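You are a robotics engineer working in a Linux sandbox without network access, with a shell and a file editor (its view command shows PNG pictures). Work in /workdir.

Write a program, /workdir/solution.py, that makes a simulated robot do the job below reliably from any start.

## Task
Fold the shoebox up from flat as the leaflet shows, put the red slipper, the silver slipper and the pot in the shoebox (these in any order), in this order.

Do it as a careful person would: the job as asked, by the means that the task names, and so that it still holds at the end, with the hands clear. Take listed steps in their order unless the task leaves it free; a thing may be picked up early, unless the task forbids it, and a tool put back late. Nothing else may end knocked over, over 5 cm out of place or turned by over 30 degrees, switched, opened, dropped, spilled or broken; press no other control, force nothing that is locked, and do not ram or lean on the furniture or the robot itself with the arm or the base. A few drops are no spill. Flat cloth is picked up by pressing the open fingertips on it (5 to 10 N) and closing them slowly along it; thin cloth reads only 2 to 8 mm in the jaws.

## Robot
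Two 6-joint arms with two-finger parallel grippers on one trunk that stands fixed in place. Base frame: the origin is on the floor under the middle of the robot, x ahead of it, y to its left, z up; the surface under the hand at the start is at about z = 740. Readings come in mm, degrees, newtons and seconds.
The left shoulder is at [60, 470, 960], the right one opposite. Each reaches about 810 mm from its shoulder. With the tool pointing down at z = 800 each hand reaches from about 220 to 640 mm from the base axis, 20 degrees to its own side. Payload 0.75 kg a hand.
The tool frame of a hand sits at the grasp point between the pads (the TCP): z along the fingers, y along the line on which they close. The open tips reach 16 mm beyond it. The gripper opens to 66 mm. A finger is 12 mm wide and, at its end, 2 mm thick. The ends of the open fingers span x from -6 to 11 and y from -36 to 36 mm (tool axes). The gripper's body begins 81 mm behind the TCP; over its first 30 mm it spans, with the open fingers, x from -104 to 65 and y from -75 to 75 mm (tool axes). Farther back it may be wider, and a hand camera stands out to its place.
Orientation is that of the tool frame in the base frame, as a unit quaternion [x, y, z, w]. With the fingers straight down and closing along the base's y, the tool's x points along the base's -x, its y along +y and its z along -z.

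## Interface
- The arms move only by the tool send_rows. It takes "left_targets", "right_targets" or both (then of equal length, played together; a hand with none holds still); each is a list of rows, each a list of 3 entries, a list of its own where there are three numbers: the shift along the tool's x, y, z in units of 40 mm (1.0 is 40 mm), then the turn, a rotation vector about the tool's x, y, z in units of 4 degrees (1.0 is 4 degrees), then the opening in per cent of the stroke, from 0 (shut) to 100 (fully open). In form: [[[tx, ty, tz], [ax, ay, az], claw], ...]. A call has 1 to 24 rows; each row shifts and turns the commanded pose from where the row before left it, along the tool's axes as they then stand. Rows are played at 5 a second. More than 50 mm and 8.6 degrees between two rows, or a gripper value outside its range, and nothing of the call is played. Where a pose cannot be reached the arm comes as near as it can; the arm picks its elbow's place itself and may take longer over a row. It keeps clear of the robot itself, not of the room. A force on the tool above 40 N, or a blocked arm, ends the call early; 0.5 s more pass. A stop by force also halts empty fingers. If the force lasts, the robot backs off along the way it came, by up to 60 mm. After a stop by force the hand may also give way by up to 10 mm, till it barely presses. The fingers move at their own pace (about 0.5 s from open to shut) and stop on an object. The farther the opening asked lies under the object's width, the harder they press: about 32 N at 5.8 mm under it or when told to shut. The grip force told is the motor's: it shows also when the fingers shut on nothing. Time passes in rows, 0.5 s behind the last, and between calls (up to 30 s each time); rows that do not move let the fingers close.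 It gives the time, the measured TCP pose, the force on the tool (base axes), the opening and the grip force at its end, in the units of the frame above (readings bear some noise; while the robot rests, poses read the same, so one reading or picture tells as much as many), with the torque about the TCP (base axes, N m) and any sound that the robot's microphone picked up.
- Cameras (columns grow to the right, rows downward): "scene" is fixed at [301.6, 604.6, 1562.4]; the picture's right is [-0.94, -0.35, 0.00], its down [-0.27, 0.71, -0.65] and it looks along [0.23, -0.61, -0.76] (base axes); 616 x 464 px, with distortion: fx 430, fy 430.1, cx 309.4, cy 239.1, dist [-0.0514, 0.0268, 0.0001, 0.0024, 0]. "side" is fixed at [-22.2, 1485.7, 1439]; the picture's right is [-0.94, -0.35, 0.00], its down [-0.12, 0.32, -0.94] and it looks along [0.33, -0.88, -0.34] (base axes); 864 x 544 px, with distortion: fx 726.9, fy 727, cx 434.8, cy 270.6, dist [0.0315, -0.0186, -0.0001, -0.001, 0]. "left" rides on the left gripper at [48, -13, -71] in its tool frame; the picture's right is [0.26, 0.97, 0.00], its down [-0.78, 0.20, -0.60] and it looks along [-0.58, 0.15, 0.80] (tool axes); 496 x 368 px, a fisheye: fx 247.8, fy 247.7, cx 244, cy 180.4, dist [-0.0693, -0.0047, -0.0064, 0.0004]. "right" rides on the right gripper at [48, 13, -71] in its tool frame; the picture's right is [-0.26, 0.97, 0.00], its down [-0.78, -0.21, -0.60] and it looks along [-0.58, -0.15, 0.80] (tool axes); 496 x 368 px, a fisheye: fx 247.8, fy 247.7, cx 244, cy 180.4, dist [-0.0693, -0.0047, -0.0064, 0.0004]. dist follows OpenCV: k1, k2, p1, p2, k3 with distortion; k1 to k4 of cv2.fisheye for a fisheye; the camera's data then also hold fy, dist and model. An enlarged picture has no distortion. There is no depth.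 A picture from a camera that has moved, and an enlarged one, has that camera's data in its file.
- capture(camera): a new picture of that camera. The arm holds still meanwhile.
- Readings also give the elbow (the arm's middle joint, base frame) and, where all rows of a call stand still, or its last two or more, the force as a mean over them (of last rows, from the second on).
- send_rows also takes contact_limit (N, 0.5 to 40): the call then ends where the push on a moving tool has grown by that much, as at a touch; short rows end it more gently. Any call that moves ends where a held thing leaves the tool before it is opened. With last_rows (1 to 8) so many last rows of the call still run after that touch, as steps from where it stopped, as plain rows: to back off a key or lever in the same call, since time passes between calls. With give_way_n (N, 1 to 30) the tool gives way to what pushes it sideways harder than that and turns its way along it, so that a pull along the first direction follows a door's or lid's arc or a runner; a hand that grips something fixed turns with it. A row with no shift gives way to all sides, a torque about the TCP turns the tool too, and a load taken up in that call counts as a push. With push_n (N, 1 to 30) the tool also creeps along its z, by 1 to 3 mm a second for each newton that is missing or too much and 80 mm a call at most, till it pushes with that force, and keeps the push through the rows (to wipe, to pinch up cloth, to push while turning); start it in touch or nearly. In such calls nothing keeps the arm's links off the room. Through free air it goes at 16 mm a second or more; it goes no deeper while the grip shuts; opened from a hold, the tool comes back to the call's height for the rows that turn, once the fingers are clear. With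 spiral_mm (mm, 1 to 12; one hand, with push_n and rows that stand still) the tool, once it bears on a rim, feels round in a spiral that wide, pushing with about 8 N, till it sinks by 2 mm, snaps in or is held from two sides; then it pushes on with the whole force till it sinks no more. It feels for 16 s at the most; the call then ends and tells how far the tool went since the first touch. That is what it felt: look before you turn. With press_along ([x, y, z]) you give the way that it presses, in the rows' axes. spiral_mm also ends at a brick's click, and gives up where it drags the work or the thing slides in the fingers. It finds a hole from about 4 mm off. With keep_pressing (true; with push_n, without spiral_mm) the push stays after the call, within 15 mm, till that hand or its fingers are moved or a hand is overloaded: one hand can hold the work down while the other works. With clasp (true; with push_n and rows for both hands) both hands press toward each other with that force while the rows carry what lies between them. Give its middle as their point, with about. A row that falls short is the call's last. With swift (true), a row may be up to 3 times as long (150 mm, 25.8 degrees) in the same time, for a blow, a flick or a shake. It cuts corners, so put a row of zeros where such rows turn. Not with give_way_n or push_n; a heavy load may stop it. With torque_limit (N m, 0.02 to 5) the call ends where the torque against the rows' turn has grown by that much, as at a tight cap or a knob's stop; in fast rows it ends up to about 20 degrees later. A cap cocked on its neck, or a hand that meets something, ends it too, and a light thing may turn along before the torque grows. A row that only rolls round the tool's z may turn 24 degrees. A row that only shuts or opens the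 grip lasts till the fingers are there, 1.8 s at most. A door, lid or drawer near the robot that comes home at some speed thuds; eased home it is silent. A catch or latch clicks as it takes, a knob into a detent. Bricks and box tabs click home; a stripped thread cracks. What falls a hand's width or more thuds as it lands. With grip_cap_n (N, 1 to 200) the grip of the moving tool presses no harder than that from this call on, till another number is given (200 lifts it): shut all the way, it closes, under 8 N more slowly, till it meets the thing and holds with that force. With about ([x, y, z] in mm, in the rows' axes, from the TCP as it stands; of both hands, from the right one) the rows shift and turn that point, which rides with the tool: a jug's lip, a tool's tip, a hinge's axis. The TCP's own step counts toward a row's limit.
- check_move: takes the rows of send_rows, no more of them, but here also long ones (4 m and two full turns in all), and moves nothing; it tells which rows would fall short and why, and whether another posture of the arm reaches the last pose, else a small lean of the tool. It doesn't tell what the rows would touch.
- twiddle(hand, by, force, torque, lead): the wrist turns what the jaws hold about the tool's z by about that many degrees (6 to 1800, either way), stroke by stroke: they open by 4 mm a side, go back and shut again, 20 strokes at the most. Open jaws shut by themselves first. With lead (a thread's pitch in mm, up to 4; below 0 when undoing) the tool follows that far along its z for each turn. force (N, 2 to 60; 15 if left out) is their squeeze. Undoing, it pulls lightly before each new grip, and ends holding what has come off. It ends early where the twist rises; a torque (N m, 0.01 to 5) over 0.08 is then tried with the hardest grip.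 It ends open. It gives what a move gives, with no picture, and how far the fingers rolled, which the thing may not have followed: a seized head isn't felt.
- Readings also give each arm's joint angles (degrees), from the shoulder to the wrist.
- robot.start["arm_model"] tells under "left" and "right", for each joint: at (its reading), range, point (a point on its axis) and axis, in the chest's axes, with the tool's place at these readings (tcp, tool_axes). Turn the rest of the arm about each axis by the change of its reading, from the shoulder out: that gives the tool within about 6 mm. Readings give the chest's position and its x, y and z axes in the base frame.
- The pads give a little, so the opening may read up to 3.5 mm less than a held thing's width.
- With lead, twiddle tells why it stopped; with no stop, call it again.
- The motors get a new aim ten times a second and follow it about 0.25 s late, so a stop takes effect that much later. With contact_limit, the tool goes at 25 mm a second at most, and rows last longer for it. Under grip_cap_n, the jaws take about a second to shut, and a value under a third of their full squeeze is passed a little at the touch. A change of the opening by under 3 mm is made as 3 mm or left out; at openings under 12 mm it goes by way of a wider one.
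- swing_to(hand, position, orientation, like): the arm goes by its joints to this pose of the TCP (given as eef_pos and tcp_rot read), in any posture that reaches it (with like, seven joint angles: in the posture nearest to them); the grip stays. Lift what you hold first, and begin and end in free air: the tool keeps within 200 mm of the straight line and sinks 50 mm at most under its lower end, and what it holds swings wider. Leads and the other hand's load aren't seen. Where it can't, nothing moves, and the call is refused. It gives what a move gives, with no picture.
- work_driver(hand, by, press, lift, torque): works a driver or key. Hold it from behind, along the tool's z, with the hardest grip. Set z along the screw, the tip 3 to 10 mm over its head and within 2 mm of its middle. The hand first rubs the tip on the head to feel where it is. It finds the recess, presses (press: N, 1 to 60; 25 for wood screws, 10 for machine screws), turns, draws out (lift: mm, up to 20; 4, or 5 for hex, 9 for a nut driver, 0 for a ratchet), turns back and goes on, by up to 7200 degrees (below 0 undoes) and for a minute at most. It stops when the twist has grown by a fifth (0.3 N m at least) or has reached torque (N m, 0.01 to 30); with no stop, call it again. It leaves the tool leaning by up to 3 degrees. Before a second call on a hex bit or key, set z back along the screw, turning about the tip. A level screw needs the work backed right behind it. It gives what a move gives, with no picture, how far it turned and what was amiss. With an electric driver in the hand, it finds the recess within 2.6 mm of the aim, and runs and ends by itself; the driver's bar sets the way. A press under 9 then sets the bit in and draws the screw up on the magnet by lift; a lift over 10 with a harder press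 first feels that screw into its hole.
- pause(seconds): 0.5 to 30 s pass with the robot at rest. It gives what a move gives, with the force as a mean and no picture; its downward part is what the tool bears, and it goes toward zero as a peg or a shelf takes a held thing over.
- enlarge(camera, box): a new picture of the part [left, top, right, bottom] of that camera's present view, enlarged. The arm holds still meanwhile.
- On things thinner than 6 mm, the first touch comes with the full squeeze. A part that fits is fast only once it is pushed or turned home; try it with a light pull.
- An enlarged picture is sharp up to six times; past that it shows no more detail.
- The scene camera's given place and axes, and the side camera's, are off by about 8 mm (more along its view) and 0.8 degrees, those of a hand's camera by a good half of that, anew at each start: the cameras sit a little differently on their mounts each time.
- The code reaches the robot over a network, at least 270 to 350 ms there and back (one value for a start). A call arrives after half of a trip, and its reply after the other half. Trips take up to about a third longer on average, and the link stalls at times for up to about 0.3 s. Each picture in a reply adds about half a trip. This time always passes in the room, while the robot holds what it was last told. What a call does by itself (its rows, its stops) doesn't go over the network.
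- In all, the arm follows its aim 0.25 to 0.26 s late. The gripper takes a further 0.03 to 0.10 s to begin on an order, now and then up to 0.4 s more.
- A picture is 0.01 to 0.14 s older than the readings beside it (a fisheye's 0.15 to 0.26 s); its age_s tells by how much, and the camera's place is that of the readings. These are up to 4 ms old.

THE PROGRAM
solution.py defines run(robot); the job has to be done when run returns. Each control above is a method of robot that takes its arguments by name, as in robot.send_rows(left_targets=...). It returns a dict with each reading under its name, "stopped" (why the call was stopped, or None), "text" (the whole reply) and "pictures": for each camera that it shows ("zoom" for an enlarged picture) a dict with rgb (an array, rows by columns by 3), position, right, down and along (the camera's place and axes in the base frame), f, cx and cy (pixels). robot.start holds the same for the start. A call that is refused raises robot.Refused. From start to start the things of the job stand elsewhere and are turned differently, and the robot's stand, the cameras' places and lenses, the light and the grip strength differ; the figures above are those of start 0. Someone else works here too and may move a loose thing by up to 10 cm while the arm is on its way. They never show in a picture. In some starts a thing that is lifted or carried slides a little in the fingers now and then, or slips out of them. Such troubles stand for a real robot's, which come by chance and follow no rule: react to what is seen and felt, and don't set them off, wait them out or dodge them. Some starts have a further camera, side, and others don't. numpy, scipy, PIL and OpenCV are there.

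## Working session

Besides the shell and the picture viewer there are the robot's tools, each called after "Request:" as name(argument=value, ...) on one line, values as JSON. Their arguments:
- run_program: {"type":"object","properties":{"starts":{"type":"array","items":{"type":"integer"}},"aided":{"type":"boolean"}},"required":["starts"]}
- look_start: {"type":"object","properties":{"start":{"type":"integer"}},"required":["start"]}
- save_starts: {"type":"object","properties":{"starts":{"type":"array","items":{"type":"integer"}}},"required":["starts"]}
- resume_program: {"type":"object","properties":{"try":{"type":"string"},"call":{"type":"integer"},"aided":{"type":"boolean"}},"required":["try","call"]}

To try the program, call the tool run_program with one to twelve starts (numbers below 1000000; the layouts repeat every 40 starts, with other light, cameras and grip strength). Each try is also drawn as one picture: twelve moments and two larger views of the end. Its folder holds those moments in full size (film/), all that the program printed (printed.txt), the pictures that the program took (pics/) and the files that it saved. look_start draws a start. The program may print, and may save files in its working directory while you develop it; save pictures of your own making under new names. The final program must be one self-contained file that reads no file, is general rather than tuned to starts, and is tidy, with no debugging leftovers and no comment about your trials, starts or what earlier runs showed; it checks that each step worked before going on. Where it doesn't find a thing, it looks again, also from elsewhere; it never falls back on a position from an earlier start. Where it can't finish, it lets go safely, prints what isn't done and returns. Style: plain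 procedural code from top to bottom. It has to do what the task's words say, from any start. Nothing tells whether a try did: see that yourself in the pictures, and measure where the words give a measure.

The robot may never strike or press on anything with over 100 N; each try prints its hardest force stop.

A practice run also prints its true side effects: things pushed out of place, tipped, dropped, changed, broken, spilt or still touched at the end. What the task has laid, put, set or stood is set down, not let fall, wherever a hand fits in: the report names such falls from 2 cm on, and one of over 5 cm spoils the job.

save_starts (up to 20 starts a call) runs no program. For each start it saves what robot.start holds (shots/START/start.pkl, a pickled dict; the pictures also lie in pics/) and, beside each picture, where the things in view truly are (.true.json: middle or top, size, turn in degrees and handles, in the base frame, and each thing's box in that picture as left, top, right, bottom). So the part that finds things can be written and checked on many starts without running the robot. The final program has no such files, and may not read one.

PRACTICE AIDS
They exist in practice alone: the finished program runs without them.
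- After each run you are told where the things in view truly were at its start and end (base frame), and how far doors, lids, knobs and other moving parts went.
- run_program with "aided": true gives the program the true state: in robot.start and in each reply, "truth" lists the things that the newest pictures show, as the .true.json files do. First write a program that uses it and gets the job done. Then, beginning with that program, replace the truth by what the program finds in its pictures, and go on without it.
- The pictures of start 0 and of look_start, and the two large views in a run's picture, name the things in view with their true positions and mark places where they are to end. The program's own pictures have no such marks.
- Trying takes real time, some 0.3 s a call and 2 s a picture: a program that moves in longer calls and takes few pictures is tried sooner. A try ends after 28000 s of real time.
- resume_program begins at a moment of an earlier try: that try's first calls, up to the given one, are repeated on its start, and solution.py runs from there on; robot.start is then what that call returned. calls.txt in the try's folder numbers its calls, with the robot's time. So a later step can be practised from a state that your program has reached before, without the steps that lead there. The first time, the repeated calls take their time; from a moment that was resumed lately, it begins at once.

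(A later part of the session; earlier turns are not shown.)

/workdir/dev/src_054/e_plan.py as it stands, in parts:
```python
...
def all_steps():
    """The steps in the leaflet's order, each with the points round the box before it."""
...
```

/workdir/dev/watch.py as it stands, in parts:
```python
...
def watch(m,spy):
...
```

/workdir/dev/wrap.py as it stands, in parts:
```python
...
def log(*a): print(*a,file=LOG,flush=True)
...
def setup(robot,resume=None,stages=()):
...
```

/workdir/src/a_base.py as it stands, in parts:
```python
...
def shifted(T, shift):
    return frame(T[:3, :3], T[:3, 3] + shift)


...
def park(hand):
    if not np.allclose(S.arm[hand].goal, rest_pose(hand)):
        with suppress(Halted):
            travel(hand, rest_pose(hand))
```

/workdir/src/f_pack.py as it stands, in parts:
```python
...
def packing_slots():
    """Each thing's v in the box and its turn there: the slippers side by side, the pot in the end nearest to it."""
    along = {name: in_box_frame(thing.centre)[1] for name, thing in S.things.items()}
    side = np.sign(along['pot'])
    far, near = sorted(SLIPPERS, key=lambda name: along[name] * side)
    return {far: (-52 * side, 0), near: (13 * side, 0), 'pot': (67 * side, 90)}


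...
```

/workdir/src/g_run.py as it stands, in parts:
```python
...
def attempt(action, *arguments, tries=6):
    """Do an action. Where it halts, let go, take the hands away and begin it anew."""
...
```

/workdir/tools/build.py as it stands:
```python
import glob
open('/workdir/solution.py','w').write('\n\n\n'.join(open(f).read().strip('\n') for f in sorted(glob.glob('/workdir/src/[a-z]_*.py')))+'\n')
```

```bash
cd /workdir && cat > solution.py <<'EOF'
import sys; sys.path.insert(0,'/workdir/dev')
import wrap, watch
import numpy as np
def run(robot):
    m,spy=wrap.setup(robot,resume=('077_start2028',306),stages=('put_in',))
    watch.watch(m,spy)
    S=m.S; W=m.W
    S.reply=robot.start
    steps=m.all_steps()
    ho=m.hover_over
    offs={'red slipper':[(0,30),(30,0)],'silver slipper':[(-30,0)],'pot':[(0,30)]}
    def hover(name,spot,turn):
        hand,path=ho(name,spot,turn)
        if offs[name]:
            a,b=offs[name].pop(0)
            d=path[0][:3,0]*a+path[0][:3,1]*b; d[2]=0
            wrap.log('== offset',name,a,b)
            path=np.array([m.shifted(T,d*(1-k/11)) for k,T in enumerate(path)])
        return hand,path
    m.hover_over=hover
    slots=m.packing_slots()
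    for name in slots:
        m.attempt(m.pack,steps[-1],name,slots[name],tries=8)
        for n in m.THINGS:
            if n in spy.T: wrap.log('   true',n,spy.T[n]['centre'],spy.T[n]['yaw'],spy.T[n]['tilt'],spy.T[n]['foot_top_z'])
    wrap.log(m.attempt(m.things_outside,steps[-1],slots))
    for h in m.HANDS: m.park(h)
EOF
```

```text
(no output)
```

Request:
resume_program(try="077_start2028", call=306, aided=true)

```text
start 2028: the program ran to its end; ended at 882 s after 117 calls; force stops 0; side effects: none; picture: runs/078_start2028/film.png
truly, at the start (base frame, mm): shoebox middle [365.0, -39.0, 741.0], turned -65.0 degrees; red slipper middle [354.0, 281.0, 758.0], turned -135.0 degrees; shoebox inside top [369.0, -37.0, 742.0], turned -65.0 degrees; silver slipper middle [376.0, -351.0, 758.0], turned 0.0 degrees; pot middle [490.0, -339.0, 759.0], turned -90.0 degrees; shoebox right inner wall middle [447.0, -217.0, 741.0], turned to 0.0 degrees (shut 90.0, open 0.0); shoebox left outer wall middle [310.0, 84.0, 741.0], turned to 0.0 degrees (shut 90.0, open 0.0); shoebox left wall top middle [297.0, 112.0, 741.0], turned to 0.0 degrees (shut 90.0, open 0.0); shoebox right wall top middle [434.0, -189.0, 741.0], turned to 0.0 degrees (shut 90.0, open 0.0); shoebox left back ear middle [402.0, 129.0, 741.0], turned to 0.0 degrees (shut 90.0, open 0.0); shoebox left inner wall middle [284.0, 139.0, 741.0], turned to 0.0 degrees (shut 90.0, open 0.0); shoebox back wall middle [461.0, 5.0, 741.0], turned to 0.0 degrees (shut 90.0, open 0.0); shoebox right outer wall middle [421.0, -161.0, 741.0], turned to 0.0 degrees (shut 90.0, open 0.0); shoebox left front ear middle [214.0, 44.0, 741.0], turned to 0.0 degrees (shut 90.0, open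 0.0); shoebox right front ear middle [329.0, -207.0, 741.0], turned to 0.0 degrees (shut 90.0, open 0.0); shoebox front wall middle [270.0, -82.0, 741.0], turned to 0.0 degrees (shut 90.0, open 0.0)
truly, at the end (base frame, mm): shoebox middle [372.0, -2.0, 741.0], turned -81.0 degrees; red slipper middle [374.0, 47.0, 760.0], turned -81.0 degrees; shoebox inside top [376.0, -1.0, 742.0], turned -81.0 degrees; silver slipper middle [376.0, -19.0, 760.0], turned -82.0 degrees; pot middle [382.0, -67.0, 761.0], turned -91.0 degrees; shoebox right wall top middle [387.0, -104.0, 798.0], turned to 87.8 degrees (shut 90.0, open 0.0); shoebox left wall top middle [356.0, 101.0, 798.0], turned to 88.2 degrees (shut 90.0, open 0.0); shoebox right front ear middle [346.0, -111.0, 768.0], turned to 89.6 degrees (shut 90.0, open 0.0); shoebox right outer wall middle [388.0, -107.0, 770.0], turned to 89.5 degrees (shut 90.0, open 0.0); shoebox left outer wall middle [356.0, 103.0, 770.0], turned to 89.5 degrees (shut 90.0, open 0.0); shoebox left back ear middle [398.0, 107.0, 769.0], turned to 89.6 degrees (shut 90.0, open 0.0); shoebox right inner wall middle [387.0, -102.0, 770.0], turned to 91.4 degrees (shut 90.0, open 0.0); shoebox left inner wall middle [356.0, 98.0, 770.0], turned to 91.1 degrees (shut 90.0, open 0.0); shoebox left front ear middle [315.0, 94.0, 768.0], turned to 89.6 degrees (shut 90.0, open 0.0); shoebox right back ear middle [429.0, -98.0, 769.0], turned to 89.6 degrees (shut 90.0, open 0.0); shoebox front wall middle [296.0, -13.0, 770.0], turned to 89.4 degrees (shut 90.0, open 0.0)
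truly, parts that move: shoebox right inner wall turns from 90 (shut) to 0 (open) degrees: 0 at the start, 0 to 108.1 on the way, 91.4 at the end; shoebox left outer wall turns from 90 (shut) to 0 (open) degrees: 0 at the start, -0.1 to 90.4 on the way, 89.5 at the end; shoebox left wall top turns from 90 (shut) to 0 (open) degrees: 0 at the start, 0 to 104 on the way, 88.2 at the end; shoebox right wall top turns from 90 (shut) to 0 (open) degrees: 0 at the start, 0 to 103.1 on the way, 87.8 at the end; shoebox left back ear turns from 90 (shut) to 0 (open) degrees: 0 at the start, -73.3 to 159.6 on the way, 89.6 at the end; shoebox left inner wall turns from 90 (shut) to 0 (open) degrees: 0 at the start, 0 to 105.9 on the way, 91.1 at the end; shoebox back wall turns from 90 (shut) to 0 (open) degrees: 0 at the start, 0 to 162.7 on the way, 89 at the end; shoebox right outer wall turns from 90 (shut) to 0 (open) degrees: 0 at the start, -0.1 to 90.4 on the way, 89.5 at the end
```

```bash
cd /workdir && python tools/build.py; grep -v "swin\|capt\|  box " runs/078_start2028/log.txt | cut -c1-190
```

```text
#307 641s see_box:1559  R[-0  0 -4] F[-1 -2 -5] o2.0/0 [374_-10_8.9] FW=89 BW=90 LFE=90 RFE=90 RBE=90 LOW=90 LWT=88 LIW=91 ROW=90 RWT=88 RIW=91  
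> put_in red slipper @309 [374 -10 8.9] FW=89 BW=90 LFE=90 LBE=90 RFE=90 RBE=90 LOW=90 LWT=88 LIW=91 ROW=90 RWT=88 RIW=91
  found red slipper [353.3 353.7] 317 s=1.14 inbox [ 47.5 361.7] err [-0.9  0.3] -0
  plan left [353.3 353.7 316.7] [355.3  40.5 369.1] (0, 0)
== offset red slipper 0 30
#314 656s carry:1465  L[-0  1 -1] F[ 2 -0  3] o65.5/0   
#315 660s carry:1468  L[-1  2 -1] F[1 1 8] o3.5/14   
#316 662s carry:1479  L[-1  2 -1] F[0 0 8] o3.5/14   
#317 664s let_go:348  L[-1  2 -1] F[-2  1  4] o13.7/0   
#318 666s let_go:349  L[ 2  3 -1] F[-1  0 -6] o13.7/0   
< put_in @318 HALTED the red slipper is not in the jaws [374 -10 8.9] FW=89 BW=90 LFE=90 LBE=90 RFE=90 RBE=90 LOW=90 LWT=88 LIW=91 ROW=90 RWT=88 RIW=91
#319 668s let_go:348  L[2 3 0] F[ 2 -1 -5] o29.6/0   
#320 669s let_go:348  R[-1 -2  1] F[4 3 1] o30.0/0   
#322 672s picture_of_box:923  L[ 1 -0  1] F[ 3 -0 -4] o65.5/0   
> put_in red slipper @324 [374 -10 8.9] FW=89 BW=90 LFE=90 LBE=90 RFE=90 RBE=90 LOW=90 LWT=88 LIW=91 ROW=90 RWT=88 RIW=91
  found red slipper [357.3 359. ] 321 s=1.15 inbox [ 51.9 366.1] err [-1.9 -0.4] -0
  plan left [357.3 359.  320.7] [355.4  40.7 369. ] (0, 0)
== offset red slipper 30 0
#329 687s carry:1465  L[ 0 -0  0] F[ 2 -0  4] o65.5/0   
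#330 690s carry:1468  L[-1  0 -1] F[-2  1  4] o51.5/13   
#331 692s carry:1469  L[ 1  1 -1] F[-1 -0 -6] o51.5/13   
#332 697s carry:1470  L[-0  2  1] F[-6 10 -1] o51.5/13   
#333 700s carry:1471  L[-0 -1  5] F[ 1 -1 11] o51.5/12 [374_-11_8.8]  
#334 701s carry:1472  L[ 1 -2 13] F[-4  6 20] o51.5/12 BW=89  
#335 703s let_go:348  L[-1  1 -3] F[-5  6  2] o61.2/0 [372_-3_8.7]  
#336 705s let_go:349  L[-0 -1  1] F[-0  0 -5] o61.2/0 [372_-2_8.8]  
#337 706s look_down:886  L[ 1 -2  4] F[-1  2 -4] o65.9/0   
  found red slipper [363.5  45. ] 8 s=0.98 inbox [ 8.7 55. ] err [-0.4 -1.4] -1
< put_in @339 -> None est [363.6 -10.7   9. ] [372 -2 8.8] FW=89 BW=89 LFE=90 LBE=90 RFE=90 RBE=90 LOW=90 LWT=88 LIW=91 ROW=90 RWT=88 RIW=91
   true red slipper [374.0, 47.0, 760.0] -81.0 0 [742.0, 779.0]
   true silver slipper [372.0, -402.0, 758.0] -1.0 0 [740.0, 777.0]
   true pot [490.0, -339.0, 759.0] -90.0 0 [740.0, 779.0]
> put_in silver slipper @341 [372 -2 8.8] FW=89 BW=89 LFE=90 LBE=90 RFE=90 RBE=90 LOW=90 LWT=88 LIW=91 ROW=90 RWT=88 RIW=91
#343 716s look_down:886  R[-2 -3  2] F[2 1 1] o65.9/0   
  found silver slipper [ 360.7 -401.5] 86 s=0.98 inbox [ -63.  -394.5] err [0.7 1.1] -3
  plan right [ 360.7 -401.5   86. ] [364.1 -14.8   8.9] (0, 0)
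== offset silver slipper -30 0
#348 728s carry:1465  R[-2 -0 -2] F[-2  1  3] o65.9/0   
#349 732s carry:1468  R[-2 -1 -4] F[3 0 3] o0.0/17   
#350 734s carry:1479  R[-2 -2 -4] F[1 1 3] o0.0/16   
#351 735s let_go:348  R[-2 -1 -4] F[-1  0  2] o10.1/0   
#352 738s let_go:349  R[-1  1 -0] F[-0  1 -4] o10.1/0   
< put_in @352 HALTED the silver slipper is not in the jaws [372 -2 8.8] FW=89 BW=89 LFE=90 LBE=90 RFE=90 RBE=90 LOW=90 LWT=88 LIW=91 ROW=90 RWT=88 RIW=91
#353 739s let_go:348  L[-1  2  1] F[ 3 -1 -1] o65.9/0   
#354 741s let_go:348  R[0 1 1] F[ 1  1 -3] o30.0/0   
> put_in silver slipper @357 [372 -2 8.8] FW=89 BW=89 LFE=90 LBE=90 RFE=90 RBE=90 LOW=90 LWT=88 LIW=91 ROW=90 RWT=88 RIW=91
#359 750s look_down:886  R[1 1 2] F[ 1  1 -5] o65.9/0   
  found silver slipper [ 288.5 -351.9] 83 s=0.98 inbox [-126.3 -334.2] err [-0.7  0.4] -3
  plan right [ 288.5 -351.9   82.6] [363.9 -15.2   8.8] (0, 0)
#370 770s carry:1465  R[-2 -0 -2] F[0 2 5] o65.9/0   
#371 772s carry:1468  R[-2 -0 -3] F[-3 -1  2] o49.5/13   
#372 775s carry:1469  R[ 0 -1 -1] F[-0 -0 -6] o49.5/12   
#373 780s carry:1470  R[ 1 -1 -2] F[ -6 -11  -1] o49.5/13   
#374 782s carry:1471  R[-0 -1 -1] F[2 2 3] o49.5/12   
#375 784s carry:1472  R[-1 -2 -3] F[ -7 -13   5] o49.5/13   
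#376 785s let_go:348  R[-1 -2 -5] F[-6 -9  2] o59.7/0   
#377 788s let_go:349  R[-0  1 -1] F[-0 -2 -4] o59.7/0   
#378 789s look_down:886  R[0 1 2] F[ 7 10 -1] o65.9/0   
  found silver slipper [363.3 -17.8] 8 s=1.01 inbox [ -1.  -15.5] err [-2.3  1.8] 0
< put_in @380 -> None est [361.9  -2.3   8.8] [372 -2 8.8] FW=89 BW=89 LFE=90 LBE=90 RFE=90 RBE=90 LOW=90 LWT=88 LIW=91 ROW=90 RWT=88 RIW=91
   true red slipper [374.0, 47.0, 760.0] -81.0 0 [742.0, 779.0]
   true silver slipper [376.0, -19.0, 760.0] -82.0 0 [742.0, 779.0]
   true pot [490.0, -339.0, 759.0] -90.0 0 [740.0, 779.0]
> put_in pot @383 [372 -2 8.8] FW=89 BW=89 LFE=90 LBE=90 RFE=90 RBE=90 LOW=90 LWT=88 LIW=91 ROW=90 RWT=88 RIW=91
  found pot [ 478.2 -339. ] -1 s=1.00 inbox [  62.3 -350.4] err [-0.1  1.1] -0
  plan right [ 478.2 -339.   100. ] [372.7 -68.7  98.9] (0, 0)
== offset pot 0 30
#389 812s carry:1465  R[ 6  2 32] F[-2 -0  4] o65.9/0  STOP stopped in row 16 (right hand): the force on the tool changed by as much as was asked; the commanded 
#390 814s let_go:348  R[-0  0  0] F[-0  1  1] o65.9/0   
#391 816s let_go:349  R[-1 -0 -2] F[-1 -0 -7] o65.9/0   
< put_in @391 HALTED stopped in row 16 (right hand): the force on the tool changed by as much as was asked; the commanded [372 -2 8.8] FW=89 BW=89 LFE=90 LBE=90 RFE=90 RBE=90 LOW=90 LWT=88 L
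#392 817s let_go:348  L[-2  3 -0] F[ 0  1 -3] o65.9/0   
#393 819s let_go:348  R[-1 -0 -0] F[ 0  1 -5] o65.9/0   
> put_in pot @396 [372 -2 8.8] FW=89 BW=89 LFE=90 LBE=90 RFE=90 RBE=90 LOW=90 LWT=88 LIW=91 ROW=90 RWT=88 RIW=91
  found pot [ 485.2 -336.1] 7 s=1.00 inbox [  67.9 -349.1] err [0.9 2. ] 7
  plan right [ 485.2 -336.1  100. ] [373.4 -68.4  99.1] (0, 0)
#402 838s carry:1465  R[-0 -1 -2] F[ 1 -1  4] o65.9/0   
#403 841s carry:1468  R[-1 -1 -3] F[0 1 5] o34.7/12   
#404 844s carry:1469  R[-1 -0 -1] F[ 0  0 -5] o34.7/12   
#405 849s carry:1470  R[-2 -0 -2] F[ -6 -10  -2] o34.7/12   
#406 851s carry:1471  R[-1  1 -1] F[1 2 4] o34.7/12   
#407 853s carry:1472  R[-2 -0 -3] F[2 2 2] o34.7/11   
#408 854s let_go:348  R[-3 -1 -4] F[-6 -7  2] o44.9/0   
#409 857s let_go:349  R[-2 -0 -1] F[-1 -0 -5] o44.9/0   
#410 858s look_down:886  R[-1 -0  1] F[-1 -1 -5] o65.9/0   
  found pot [369.9 -68.1] 8 s=1.00 inbox [ -3.4 -66.2] err [-1.5 -0.5] 9
< put_in @412 -> None est [362.7  -2.3   9.1] [372 -2 8.8] FW=89 BW=89 LFE=90 LBE=90 RFE=90 RBE=90 LOW=90 LWT=88 LIW=91 ROW=90 RWT=88 RIW=91
   true red slipper [374.0, 47.0, 760.0] -81.0 0 [742.0, 779.0]
   true silver slipper [376.0, -19.0, 760.0] -82.0 0 [742.0, 779.0]
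   true pot [382.0, -67.0, 761.0] -91.0 0 [742.0, 781.0]
  found red slipper [363.5  44.4] 9 s=1.04 inbox [ 8.6 46.1] err [-0.4 -1.9] 1
  found silver slipper [363.3 -17. ] 8 s=0.94 inbox [ -1.  -14.5] err [-2.3  2.7] 0
  found pot [370.9 -67.2] 4 s=1.00 inbox [ -1.4 -65.4] err [-0.5  0.4] 5
[]
```

```bash
cd /workdir && python tools/build.py && python tools/lint.py solution.py; cp solution.py dev/sol_079.py; diff dev/sol_075.py solution.py; grep -n "open(\|import \|print(\|truth\|pickle" solution.py
```

```text
unused top: ['run']
{'reply': [2, 3], 'heard': [3, 1], 'place': [6, 33], 'inside_table': [1, 5], 'off_leaflet': [1, 7], 'folds': [5, 25], 'caution': [2, 1], 'arm': [1, 47], 'robot': [1, 5], 'things': [1, 10], 'box_seen': [4, 2], 'doubt': [3, 4]}
lines 1662 max 128 >130: 0 >120: 32
1465c1465
<         move(hand, way(shifted(path[0], W * 55)), way(path[0]), mm=10)
---
>         move(hand, way(shifted(path[0], W * 55)), way(path[0]), mm=5, contact_limit=20)
6:import re
7:from contextlib import suppress
8:from types import SimpleNamespace
10:import cv2
11:import numpy as np
12:from scipy.ndimage import distance_transform_edt, map_coordinates
13:from scipy.optimize import least_squares
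14:from scipy.spatial.transform import Rotation
1246:def footprint(folds):
1306:        step.rim = footprint(folds)
1354:    places, poses = route(S.place, end, footprint(S.folds)), {}
1661:        print(f'Not done: {", ".join(to_do)}.', *(f'{trouble.capitalize()}.' for trouble in troubles))
```

Request:
run_program(starts=[2030,2031,2032,2033,2034,2035,2036,2037,2038,2039])

```text
start 2030: the program ran to its end; ended at 744 s after 368 calls; force stops 0; side effects: none; picture: runs/079_start2030/film.png
truly, at the start (base frame, mm): shoebox middle [382.0, 1.0, 741.0], turned -60.0 degrees; red slipper middle [353.0, 302.0, 758.0], turned 130.0 degrees; shoebox inside top [386.0, 3.0, 742.0], turned -60.0 degrees; silver slipper middle [334.0, -315.0, 758.0], turned -133.0 degrees; pot middle [510.0, -290.0, 759.0], turned -90.0 degrees; shoebox right front ear middle [363.0, -169.0, 741.0], turned to 0.0 degrees (shut 90.0, open 0.0); shoebox right wall top middle [466.0, -141.0, 741.0], turned to 0.0 degrees (shut 90.0, open 0.0); shoebox right outer wall middle [450.0, -115.0, 741.0], turned to 0.0 degrees (shut 90.0, open 0.0); shoebox right inner wall middle [481.0, -168.0, 741.0], turned to 0.0 degrees (shut 90.0, open 0.0); shoebox left outer wall middle [315.0, 118.0, 741.0], turned to 0.0 degrees (shut 90.0, open 0.0); shoebox left wall top middle [299.0, 144.0, 741.0], turned to 0.0 degrees (shut 90.0, open 0.0); shoebox left inner wall middle [284.0, 170.0, 741.0], turned to 0.0 degrees (shut 90.0, open 0.0); shoebox left back ear middle [402.0, 172.0, 741.0], turned to 0.0 degrees (shut 90.0, open 0.0); shoebox front wall middle [292.0, -51.0, 741.0], turned to 0.0 degrees (shut 90.0, open 0.0); shoebox left front ear middle [224.0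, 68.0, 741.0], turned to 0.0 degrees (shut 90.0, open 0.0); shoebox back wall middle [473.0, 54.0, 741.0], turned to 0.0 degrees (shut 90.0, open 0.0)
truly, at the end (base frame, mm): shoebox middle [363.0, -5.0, 741.0], turned -83.0 degrees; red slipper middle [359.0, 47.0, 760.0], turned 96.0 degrees; shoebox inside top [367.0, -5.0, 742.0], turned -83.0 degrees; silver slipper middle [363.0, -19.0, 760.0], turned -83.0 degrees; pot middle [369.0, -75.0, 761.0], turned -93.0 degrees; shoebox right wall top middle [376.0, -108.0, 798.0], turned to 88.4 degrees (shut 90.0, open 0.0); shoebox left wall top middle [349.0, 98.0, 798.0], turned to 89.7 degrees (shut 90.0, open 0.0); shoebox right front ear middle [334.0, -113.0, 768.0], turned to 89.6 degrees (shut 90.0, open 0.0); shoebox right outer wall middle [376.0, -110.0, 770.0], turned to 89.5 degrees (shut 90.0, open 0.0); shoebox left outer wall middle [349.0, 100.0, 770.0], turned to 89.5 degrees (shut 90.0, open 0.0); shoebox right inner wall middle [375.0, -105.0, 770.0], turned to 90.9 degrees (shut 90.0, open 0.0); shoebox left back ear middle [391.0, 103.0, 768.0], turned to 89.6 degrees (shut 90.0, open 0.0); shoebox left inner wall middle [350.0, 95.0, 770.0], turned to 89.6 degrees (shut 90.0, open 0.0); shoebox left front ear middle [308.0, 92.0, 768.0], turned to 89.6 degrees (shut 90.0, open 0.0); shoebox right back ear middle [417.0, -103.0, 768.0], turned to 89.6 degrees (shut 90.0, open 0.0); shoebox front wall middle [287.0, -15.0, 770.0], turned to 89.3 degrees (shut 90.0, open 0.0)
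truly, parts that move: shoebox right front ear turns from 90 (shut) to 0 (open) degrees: 0 at the start, -72.4 to 159.2 on the way, 89.6 at the end; shoebox right wall top turns from 90 (shut) to 0 (open) degrees: 0 at the start, 0 to 101.2 on the way, 88.4 at the end; shoebox right outer wall turns from 90 (shut) to 0 (open) degrees: 0 at the start, -0.1 to 90.4 on the way, 89.5 at the end; shoebox right inner wall turns from 90 (shut) to 0 (open) degrees: 0 at the start, 0 to 99.9 on the way, 90.9 at the end; shoebox left outer wall turns from 90 (shut) to 0 (open) degrees: 0 at the start, -0.1 to 90.4 on the way, 89.5 at the end; shoebox left wall top turns from 90 (shut) to 0 (open) degrees: 0 at the start, 0 to 104.2 on the way, 89.7 at the end; shoebox left inner wall turns from 90 (shut) to 0 (open) degrees: 0 at the start, 0 to 102.1 on the way, 89.6 at the end; shoebox left back ear turns from 90 (shut) to 0 (open) degrees: 0 at the start, -72.1 to 159.7 on the way, 89.6 at the end

start 2031: the program ran to its end; ended at 795 s after 377 calls; force stops 0; side effects: none; picture: runs/079_start2031/film.png
truly, at the start (base frame, mm): shoebox middle [412.0, -57.0, 741.0], turned -99.0 degrees; red slipper middle [324.0, 333.0, 758.0], turned -2.0 degrees; shoebox inside top [416.0, -57.0, 742.0], turned -99.0 degrees; silver slipper middle [306.0, -298.0, 758.0], turned -110.0 degrees; pot middle [467.0, -293.0, 759.0], turned -108.0 degrees; shoebox left front ear middle [332.0, 96.0, 741.0], turned to 0.0 degrees (shut 90.0, open 0.0); shoebox left outer wall middle [433.0, 76.0, 741.0], turned to 0.0 degrees (shut 90.0, open 0.0); shoebox left wall top middle [438.0, 107.0, 741.0], turned to 0.0 degrees (shut 90.0, open 0.0); shoebox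 left inner wall middle [442.0, 137.0, 741.0], turned to 0.0 degrees (shut 90.0, open 0.0); shoebox front wall middle [308.0, -40.0, 741.0], turned to 0.0 degrees (shut 90.0, open 0.0); shoebox right outer wall middle [391.0, -189.0, 741.0], turned to 0.0 degrees (shut 90.0, open 0.0); shoebox right wall top middle [386.0, -220.0, 741.0], turned to 0.0 degrees (shut 90.0, open 0.0); shoebox right inner wall middle [381.0, -250.0, 741.0], turned to 0.0 degrees (shut 90.0, open 0.0); shoebox right front ear middle [288.0, -176.0, 741.0], turned to 0.0 degrees (shut 90.0, open 0.0); shoebox right back ear middle [492.0, -209.0, 741.0], turned to 0.0 degrees (shut 90.0, open 0.0); shoebox left back ear middle [535.0, 63.0, 741.0], turned to 0.0 degrees (shut 90.0, open 0.0)
truly, at the end (base frame, mm): shoebox middle [352.0, 3.0, 741.0], turned -81.0 degrees; red slipper middle [339.0, 51.0, 760.0], turned -83.0 degrees; shoebox inside top [356.0, 3.0, 742.0], turned -81.0 degrees; silver slipper middle [354.0, -12.0, 760.0], turned -80.0 degrees; pot middle [363.0, -66.0, 761.0], turned -109.0 degrees; shoebox left wall top middle [336.0, 105.0, 798.0], turned to 89.8 degrees (shut 90.0, open 0.0); shoebox right wall top middle [368.0, -100.0, 798.0], turned to 89.4 degrees (shut 90.0, open 0.0); shoebox right front ear middle [326.0, -106.0, 768.0], turned to 89.6 degrees (shut 90.0, open 0.0); shoebox left outer wall middle [336.0, 107.0, 770.0], turned to 89.5 degrees (shut 90.0, open 0.0); shoebox left back ear middle [377.0, 111.0, 768.0], turned to 89.6 degrees (shut 90.0, open 0.0); shoebox right outer wall middle [368.0, -102.0, 770.0], turned to 89.5 degrees (shut 90.0, open 0.0); shoebox left inner wall middle [336.0, 102.0, 770.0], turned to 89.5 degrees (shut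 90.0, open 0.0); shoebox right inner wall middle [367.0, -97.0, 770.0], turned to 89.9 degrees (shut 90.0, open 0.0); shoebox left front ear middle [295.0, 99.0, 768.0], turned to 89.6 degrees (shut 90.0, open 0.0); shoebox right back ear middle [409.0, -93.0, 768.0], turned to 89.6 degrees (shut 90.0, open 0.0); shoebox front wall middle [277.0, -9.0, 770.0], turned to 89.4 degrees (shut 90.0, open 0.0)
truly, parts that move: shoebox left front ear turns from 90 (shut) to 0 (open) degrees: 0 at the start, -72.9 to 159.3 on the way, 89.6 at the end; shoebox left outer wall turns from 90 (shut) to 0 (open) degrees: 0 at the start, -0.1 to 90.4 on the way, 89.5 at the end; shoebox left wall top turns from 90 (shut) to 0 (open) degrees: 0 at the start, 0 to 104.3 on the way, 89.8 at the end; shoebox left inner wall turns from 90 (shut) to 0 (open) degrees: 0 at the start, 0 to 101.2 on the way, 89.5 at the end; shoebox front wall turns from 90 (shut) to 0 (open) degrees: 0 at the start, 0 to 162.2 on the way, 89.4 at the end; shoebox right outer wall turns from 90 (shut) to 0 (open) degrees: 0 at the start, -0.1 to 90.4 on the way, 89.5 at the end; shoebox right wall top turns from 90 (shut) to 0 (open) degrees: 0 at the start, 0 to 103.8 on the way, 89.4 at the end; shoebox right inner wall turns from 90 (shut) to 0 (open) degrees: 0 at the start, 0 to 101.6 on the way, 89.9 at the end

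start 2032: the program ran to its end; ended at 729 s after 359 calls; force stops 0; side effects: none; picture: runs/079_start2032/film.png
truly, at the start (base frame, mm): shoebox middle [447.0, -32.0, 741.0], turned -65.0 degrees; red slipper middle [403.0, 311.0, 758.0], turned -89.0 degrees; shoebox inside top [451.0, -31.0, 742.0], turned -65.0 degrees; silver slipper middle [364.0, -329.0, 758.0], turned 162.0 degrees; pot middle [559.0, -290.0, 759.0], turned -87.0 degrees; shoebox left outer wall middle [391.0, 90.0, 741.0], turned to 0.0 degrees (shut 90.0, open 0.0); shoebox left wall top middle [378.0, 118.0, 741.0], turned to 0.0 degrees (shut 90.0, open 0.0); shoebox left front ear middle [296.0, 50.0, 741.0], turned to 0.0 degrees (shut 90.0, open 0.0); shoebox left inner wall middle [365.0, 145.0, 741.0], turned to 0.0 degrees (shut 90.0, open 0.0); shoebox right inner wall middle [529.0, -210.0, 741.0], turned to 0.0 degrees (shut 90.0, open 0.0); shoebox right front ear middle [411.0, -201.0, 741.0], turned to 0.0 degrees (shut 90.0, open 0.0); shoebox right wall top middle [516.0, -183.0, 741.0], turned to 0.0 degrees (shut 90.0, open 0.0); shoebox left back ear middle [483.0, 136.0, 741.0], turned to 0.0 degrees (shut 90.0, open 0.0); shoebox front wall middle [352.0, -76.0, 741.0], turned to 0.0 degrees (shut 90.0, open 0.0); shoebox right outer wall middle [503.0, -155.0, 741.0], turned to 0.0 degrees (shut 90.0, open 0.0); shoebox back wall middle [542.0, 11.0, 741.0], turned to 0.0 degrees (shut 90.0, open 0.0)
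truly, at the end (base frame, mm): shoebox middle [361.0, 4.0, 741.0], turned -82.0 degrees; red slipper middle [352.0, 51.0, 760.0], turned -81.0 degrees; shoebox inside top [365.0, 5.0, 742.0], turned -82.0 degrees; silver slipper middle [366.0, -11.0, 760.0], turned 98.0 degrees; pot middle [369.0, -63.0, 761.0], turned -90.0 degrees; shoebox left wall top middle [347.0, 107.0, 798.0], turned to 88.6 degrees (shut 90.0, open 0.0); shoebox right wall top middle [375.0, -98.0, 798.0], turned to 87.9 degrees (shut 90.0, open 0.0); shoebox right front ear middle [334.0, -104.0, 768.0], turned to 89.6 degrees (shut 90.0, open 0.0); shoebox left outer wall middle [347.0, 109.0, 770.0], turned to 89.5 degrees (shut 90.0, open 0.0); shoebox right outer wall middle [376.0, -101.0, 770.0], turned to 89.5 degrees (shut 90.0, open 0.0); shoebox left back ear middle [388.0, 113.0, 768.0], turned to 89.6 degrees (shut 90.0, open 0.0); shoebox left inner wall middle [347.0, 104.0, 770.0], turned to 90.6 degrees (shut 90.0, open 0.0); shoebox right inner wall middle [375.0, -96.0, 770.0], turned to 91.4 degrees (shut 90.0, open 0.0); shoebox left front ear middle [305.0, 101.0, 768.0], turned to 89.6 degrees (shut 90.0, open 0.0); shoebox right back ear middle [417.0, -93.0, 768.0], turned to 89.6 degrees (shut 90.0, open 0.0); shoebox front wall middle [285.0, -6.0, 770.0], turned to 89.4 degrees (shut 90.0, open 0.0)
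truly, parts that move: shoebox left outer wall turns from 90 (shut) to 0 (open) degrees: 0 at the start, -0.1 to 90.4 on the way, 89.5 at the end; shoebox left wall top turns from 90 (shut) to 0 (open) degrees: 0 at the start, 0 to 103.9 on the way, 88.6 at the end; shoebox left front ear turns from 90 (shut) to 0 (open) degrees: 0 at the start, -72.3 to 160.2 on the way, 89.6 at the end; shoebox left inner wall turns from 90 (shut) to 0 (open) degrees: 0 at the start, 0 to 106.6 on the way, 90.6 at the end; shoebox right inner wall turns from 90 (shut) to 0 (open) degrees: 0 at the start, 0 to 106.1 on the way, 91.4 at the end; shoebox right front ear turns from 90 (shut) to 0 (open) degrees: 0 at the start, -72.3 to 160.3 on the way, 89.6 at the end; shoebox right wall top turns from 90 (shut) to 0 (open) degrees: 0 at the start, 0 to 101.1 on the way, 87.9 at the end; shoebox left back ear turns from 90 (shut) to 0 (open) degrees: 0 at the start, -73.8 to 158.4 on the way, 89.6 at the end

start 2033: the program ran to its end; ended at 745 s after 363 calls; force stops 0; side effects: none; picture: runs/079_start2033/film.png
truly, at the start (base frame, mm): shoebox middle [410.0, -52.0, 741.0], turned -84.0 degrees; red slipper middle [387.0, 236.0, 758.0], turned -94.0 degrees; shoebox inside top [414.0, -52.0, 742.0], turned -84.0 degrees; silver slipper middle [392.0, -346.0, 758.0], turned -74.0 degrees; pot middle [575.0, -335.0, 759.0], turned -74.0 degrees; shoebox left outer wall middle [396.0, 82.0, 741.0], turned to 0.0 degrees (shut 90.0, open 0.0); shoebox left front ear middle [293.0, 74.0, 741.0], turned to 0.0 degrees (shut 90.0, open 0.0); shoebox left wall top middle [393.0, 112.0, 741.0], turned to 0.0 degrees (shut 90.0, open 0.0); shoebox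 left inner wall middle [390.0, 142.0, 741.0], turned to 0.0 degrees (shut 90.0, open 0.0); shoebox front wall middle [306.0, -63.0, 741.0], turned to 0.0 degrees (shut 90.0, open 0.0); shoebox right inner wall middle [429.0, -247.0, 741.0], turned to 0.0 degrees (shut 90.0, open 0.0); shoebox right wall top middle [426.0, -217.0, 741.0], turned to 0.0 degrees (shut 90.0, open 0.0); shoebox right front ear middle [321.0, -200.0, 741.0], turned to 0.0 degrees (shut 90.0, open 0.0); shoebox left back ear middle [498.0, 95.0, 741.0], turned to 0.0 degrees (shut 90.0, open 0.0); shoebox right outer wall middle [423.0, -186.0, 741.0], turned to 0.0 degrees (shut 90.0, open 0.0); shoebox back wall middle [514.0, -42.0, 741.0], turned to -0.0 degrees (shut 90.0, open 0.0)
truly, at the end (base frame, mm): shoebox middle [362.0, -4.0, 741.0], turned -83.0 degrees; red slipper middle [353.0, 45.0, 760.0], turned -83.0 degrees; shoebox inside top [366.0, -3.0, 742.0], turned -83.0 degrees; silver slipper middle [364.0, -20.0, 760.0], turned -86.0 degrees; pot middle [370.0, -69.0, 761.0], turned -77.0 degrees; shoebox left wall top middle [350.0, 99.0, 798.0], turned to 88.3 degrees (shut 90.0, open 0.0); shoebox right wall top middle [374.0, -107.0, 798.0], turned to 88.2 degrees (shut 90.0, open 0.0); shoebox right front ear middle [333.0, -111.0, 768.0], turned to 89.6 degrees (shut 90.0, open 0.0); shoebox left outer wall middle [349.0, 102.0, 770.0], turned to 89.5 degrees (shut 90.0, open 0.0); shoebox right outer wall middle [375.0, -109.0, 770.0], turned to 89.5 degrees (shut 90.0, open 0.0); shoebox left back ear middle [391.0, 104.0, 768.0], turned to 89.6 degrees (shut 90.0, open 0.0); shoebox left inner wall middle [350.0, 97.0, 770.0], turned to 90.9 degrees (shut 90.0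, open 0.0); shoebox right inner wall middle [374.0, -104.0, 770.0], turned to 91.1 degrees (shut 90.0, open 0.0); shoebox left front ear middle [308.0, 94.0, 768.0], turned to 89.6 degrees (shut 90.0, open 0.0); shoebox right back ear middle [416.0, -102.0, 768.0], turned to 89.6 degrees (shut 90.0, open 0.0); shoebox front wall middle [286.0, -13.0, 770.0], turned to 89.3 degrees (shut 90.0, open 0.0)
truly, parts that move: shoebox left outer wall turns from 90 (shut) to 0 (open) degrees: 0 at the start, -0.1 to 90.4 on the way, 89.5 at the end; shoebox left front ear turns from 90 (shut) to 0 (open) degrees: 0 at the start, -72.7 to 159.9 on the way, 89.6 at the end; shoebox left wall top turns from 90 (shut) to 0 (open) degrees: 0 at the start, 0 to 103.5 on the way, 88.3 at the end; shoebox left inner wall turns from 90 (shut) to 0 (open) degrees: 0 at the start, 0 to 105.2 on the way, 90.9 at the end; shoebox front wall turns from 90 (shut) to 0 (open) degrees: 0 at the start, 0 to 162.3 on the way, 89.3 at the end; shoebox right inner wall turns from 90 (shut) to 0 (open) degrees: 0 at the start, 0 to 103 on the way, 91.1 at the end; shoebox right wall top turns from 90 (shut) to 0 (open) degrees: 0 at the start, 0 to 101.3 on the way, 88.2 at the end; shoebox right front ear turns from 90 (shut) to 0 (open) degrees: 0 at the start, -72.7 to 159.4 on the way, 89.6 at the end

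start 2034: the program ran to its end; ended at 745 s after 362 calls; force stops 0; side effects: none; picture: runs/079_start2034/film.png
truly, at the start (base frame, mm): shoebox middle [449.0, -94.0, 741.0], turned -100.0 degrees; red slipper middle [415.0, 274.0, 758.0], turned 164.0 degrees; shoebox inside top [452.0, -95.0, 742.0], turned -100.0 degrees; silver slipper middle [399.0, -376.0, 758.0], turned -92.0 degrees; pot middle [554.0, -341.0, 759.0], turned -63.0 degrees; shoebox left front ear middle [370.0, 59.0, 741.0], turned to 0.0 degrees (shut 90.0, open 0.0); shoebox front wall middle [345.0, -77.0, 741.0], turned to 0.0 degrees (shut 90.0, open 0.0); shoebox left outer wall middle [471.0, 38.0, 741.0], turned to 0.0 degrees (shut 90.0, open 0.0); shoebox left wall top middle [476.0, 69.0, 741.0], turned to 0.0 degrees (shut 90.0, open 0.0); shoebox left inner wall middle [481.0, 99.0, 741.0], turned to 0.0 degrees (shut 90.0, open 0.0); shoebox right front ear middle [324.0, -213.0, 741.0], turned to 0.0 degrees (shut 90.0, open 0.0); shoebox right inner wall middle [416.0, -287.0, 741.0], turned to 0.0 degrees (shut 90.0, open 0.0); shoebox right wall top middle [421.0, -257.0, 741.0], turned to 0.0 degrees (shut 90.0, open 0.0); shoebox right outer wall middle [426.0, -227.0, 741.0], turned to 0.0 degrees (shut 90.0, open 0.0); shoebox left back ear middle [573.0, 24.0, 741.0], turned to 0.0 degrees (shut 90.0, open 0.0); shoebox back wall middle [552.0, -112.0, 741.0], turned to 0.0 degrees (shut 90.0, open 0.0)
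truly, at the end (base frame, mm): shoebox middle [370.0, -1.0, 741.0], turned -83.0 degrees; red slipper middle [366.0, 48.0, 760.0], turned 97.0 degrees; shoebox inside top [374.0, 0.0, 742.0], turned -83.0 degrees; silver slipper middle [370.0, -15.0, 760.0], turned -84.0 degrees; pot middle [378.0, -64.0, 761.0], turned -67.0 degrees; shoebox right wall top middle [382.0, -104.0, 798.0], turned to 88.9 degrees (shut 90.0, open 0.0); shoebox left wall top middle [358.0, 102.0, 798.0], turned to 88.3 degrees (shut 90.0, open 0.0); shoebox right front ear middle [340.0, -108.0, 768.0], turned to 89.6 degrees (shut 90.0, open 0.0); shoebox right outer wall middle [382.0, -106.0, 770.0], turned to 89.5 degrees (shut 90.0, open 0.0); shoebox left outer wall middle [358.0, 105.0, 770.0], turned to 89.5 degrees (shut 90.0, open 0.0); shoebox right inner wall middle [382.0, -101.0, 770.0], turned to 90.4 degrees (shut 90.0, open 0.0); shoebox left inner wall middle [359.0, 100.0, 770.0], turned to 91.0 degrees (shut 90.0, open 0.0); shoebox left back ear middle [400.0, 107.0, 768.0], turned to 89.6 degrees (shut 90.0, open 0.0); shoebox left front ear middle [317.0, 98.0, 768.0], turned to 89.6 degrees (shut 90.0, open 0.0); shoebox right back ear middle [424.0, -99.0, 768.0], turned to 89.6 degrees (shut 90.0, open 0.0); shoebox front wall middle [294.0, -9.0, 770.0], turned to 89.3 degrees (shut 90.0, open 0.0)
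truly, parts that move: shoebox left front ear turns from 90 (shut) to 0 (open) degrees: 0 at the start, -72.9 to 160.2 on the way, 89.6 at the end; shoebox front wall turns from 90 (shut) to 0 (open) degrees: 0 at the start, 0 to 162.3 on the way, 89.3 at the end; shoebox left outer wall turns from 90 (shut) to 0 (open) degrees: 0 at the start, -0.1 to 90.4 on the way, 89.5 at the end; shoebox left wall top turns from 90 (shut) to 0 (open) degrees: 0 at the start, 0 to 104.1 on the way, 88.3 at the end; shoebox left inner wall turns from 90 (shut) to 0 (open) degrees: 0 at the start, -0.1 to 106.6 on the way, 91 at the end; shoebox right front ear turns from 90 (shut) to 0 (open) degrees: 0 at the start, -72.9 to 160.1 on the way, 89.6 at the end; shoebox right inner wall turns from 90 (shut) to 0 (open) degrees: 0 at the start, 0 to 106.4 on the way, 90.4 at the end; shoebox right wall top turns from 90 (shut) to 0 (open) degrees: 0 at the start, 0 to 103.8 on the way, 88.9 at the end

start 2035: the program ran to its end; ended at 724 s after 355 calls; force stops 0; side effects: none; picture: runs/079_start2035/film.png
truly, at the start (base frame, mm): shoebox middle [364.0, -162.0, 741.0], turned -85.0 degrees; red slipper middle [370.0, 185.0, 758.0], turned -61.0 degrees; shoebox inside top [368.0, -162.0, 742.0], turned -85.0 degrees; silver slipper middle [344.0, -453.0, 758.0], turned -79.0 degrees; pot middle [491.0, -443.0, 759.0], turned -83.0 degrees; shoebox left wall top middle [348.0, 3.0, 741.0], turned to 0.0 degrees (shut 90.0, open 0.0); shoebox left outer wall middle [351.0, -28.0, 741.0], turned to 0.0 degrees (shut 90.0, open 0.0); shoebox left inner wall middle [345.0, 33.0, 741.0], turned to 0.0 degrees (shut 90.0, open 0.0); shoebox left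 back ear middle [453.0, -15.0, 741.0], turned to 0.0 degrees (shut 90.0, open 0.0); shoebox left front ear middle [248.0, -35.0, 741.0], turned to 0.0 degrees (shut 90.0, open 0.0); shoebox right inner wall middle [382.0, -357.0, 741.0], turned to 0.0 degrees (shut 90.0, open 0.0); shoebox right front ear middle [274.0, -309.0, 741.0], turned to 0.0 degrees (shut 90.0, open 0.0); shoebox right wall top middle [379.0, -327.0, 741.0], turned to 0.0 degrees (shut 90.0, open 0.0); shoebox right outer wall middle [377.0, -296.0, 741.0], turned to 0.0 degrees (shut 90.0, open 0.0); shoebox back wall middle [468.0, -152.0, 741.0], turned to 0.0 degrees (shut 90.0, open 0.0); shoebox front wall middle [260.0, -172.0, 741.0], turned to 0.0 degrees (shut 90.0, open 0.0)
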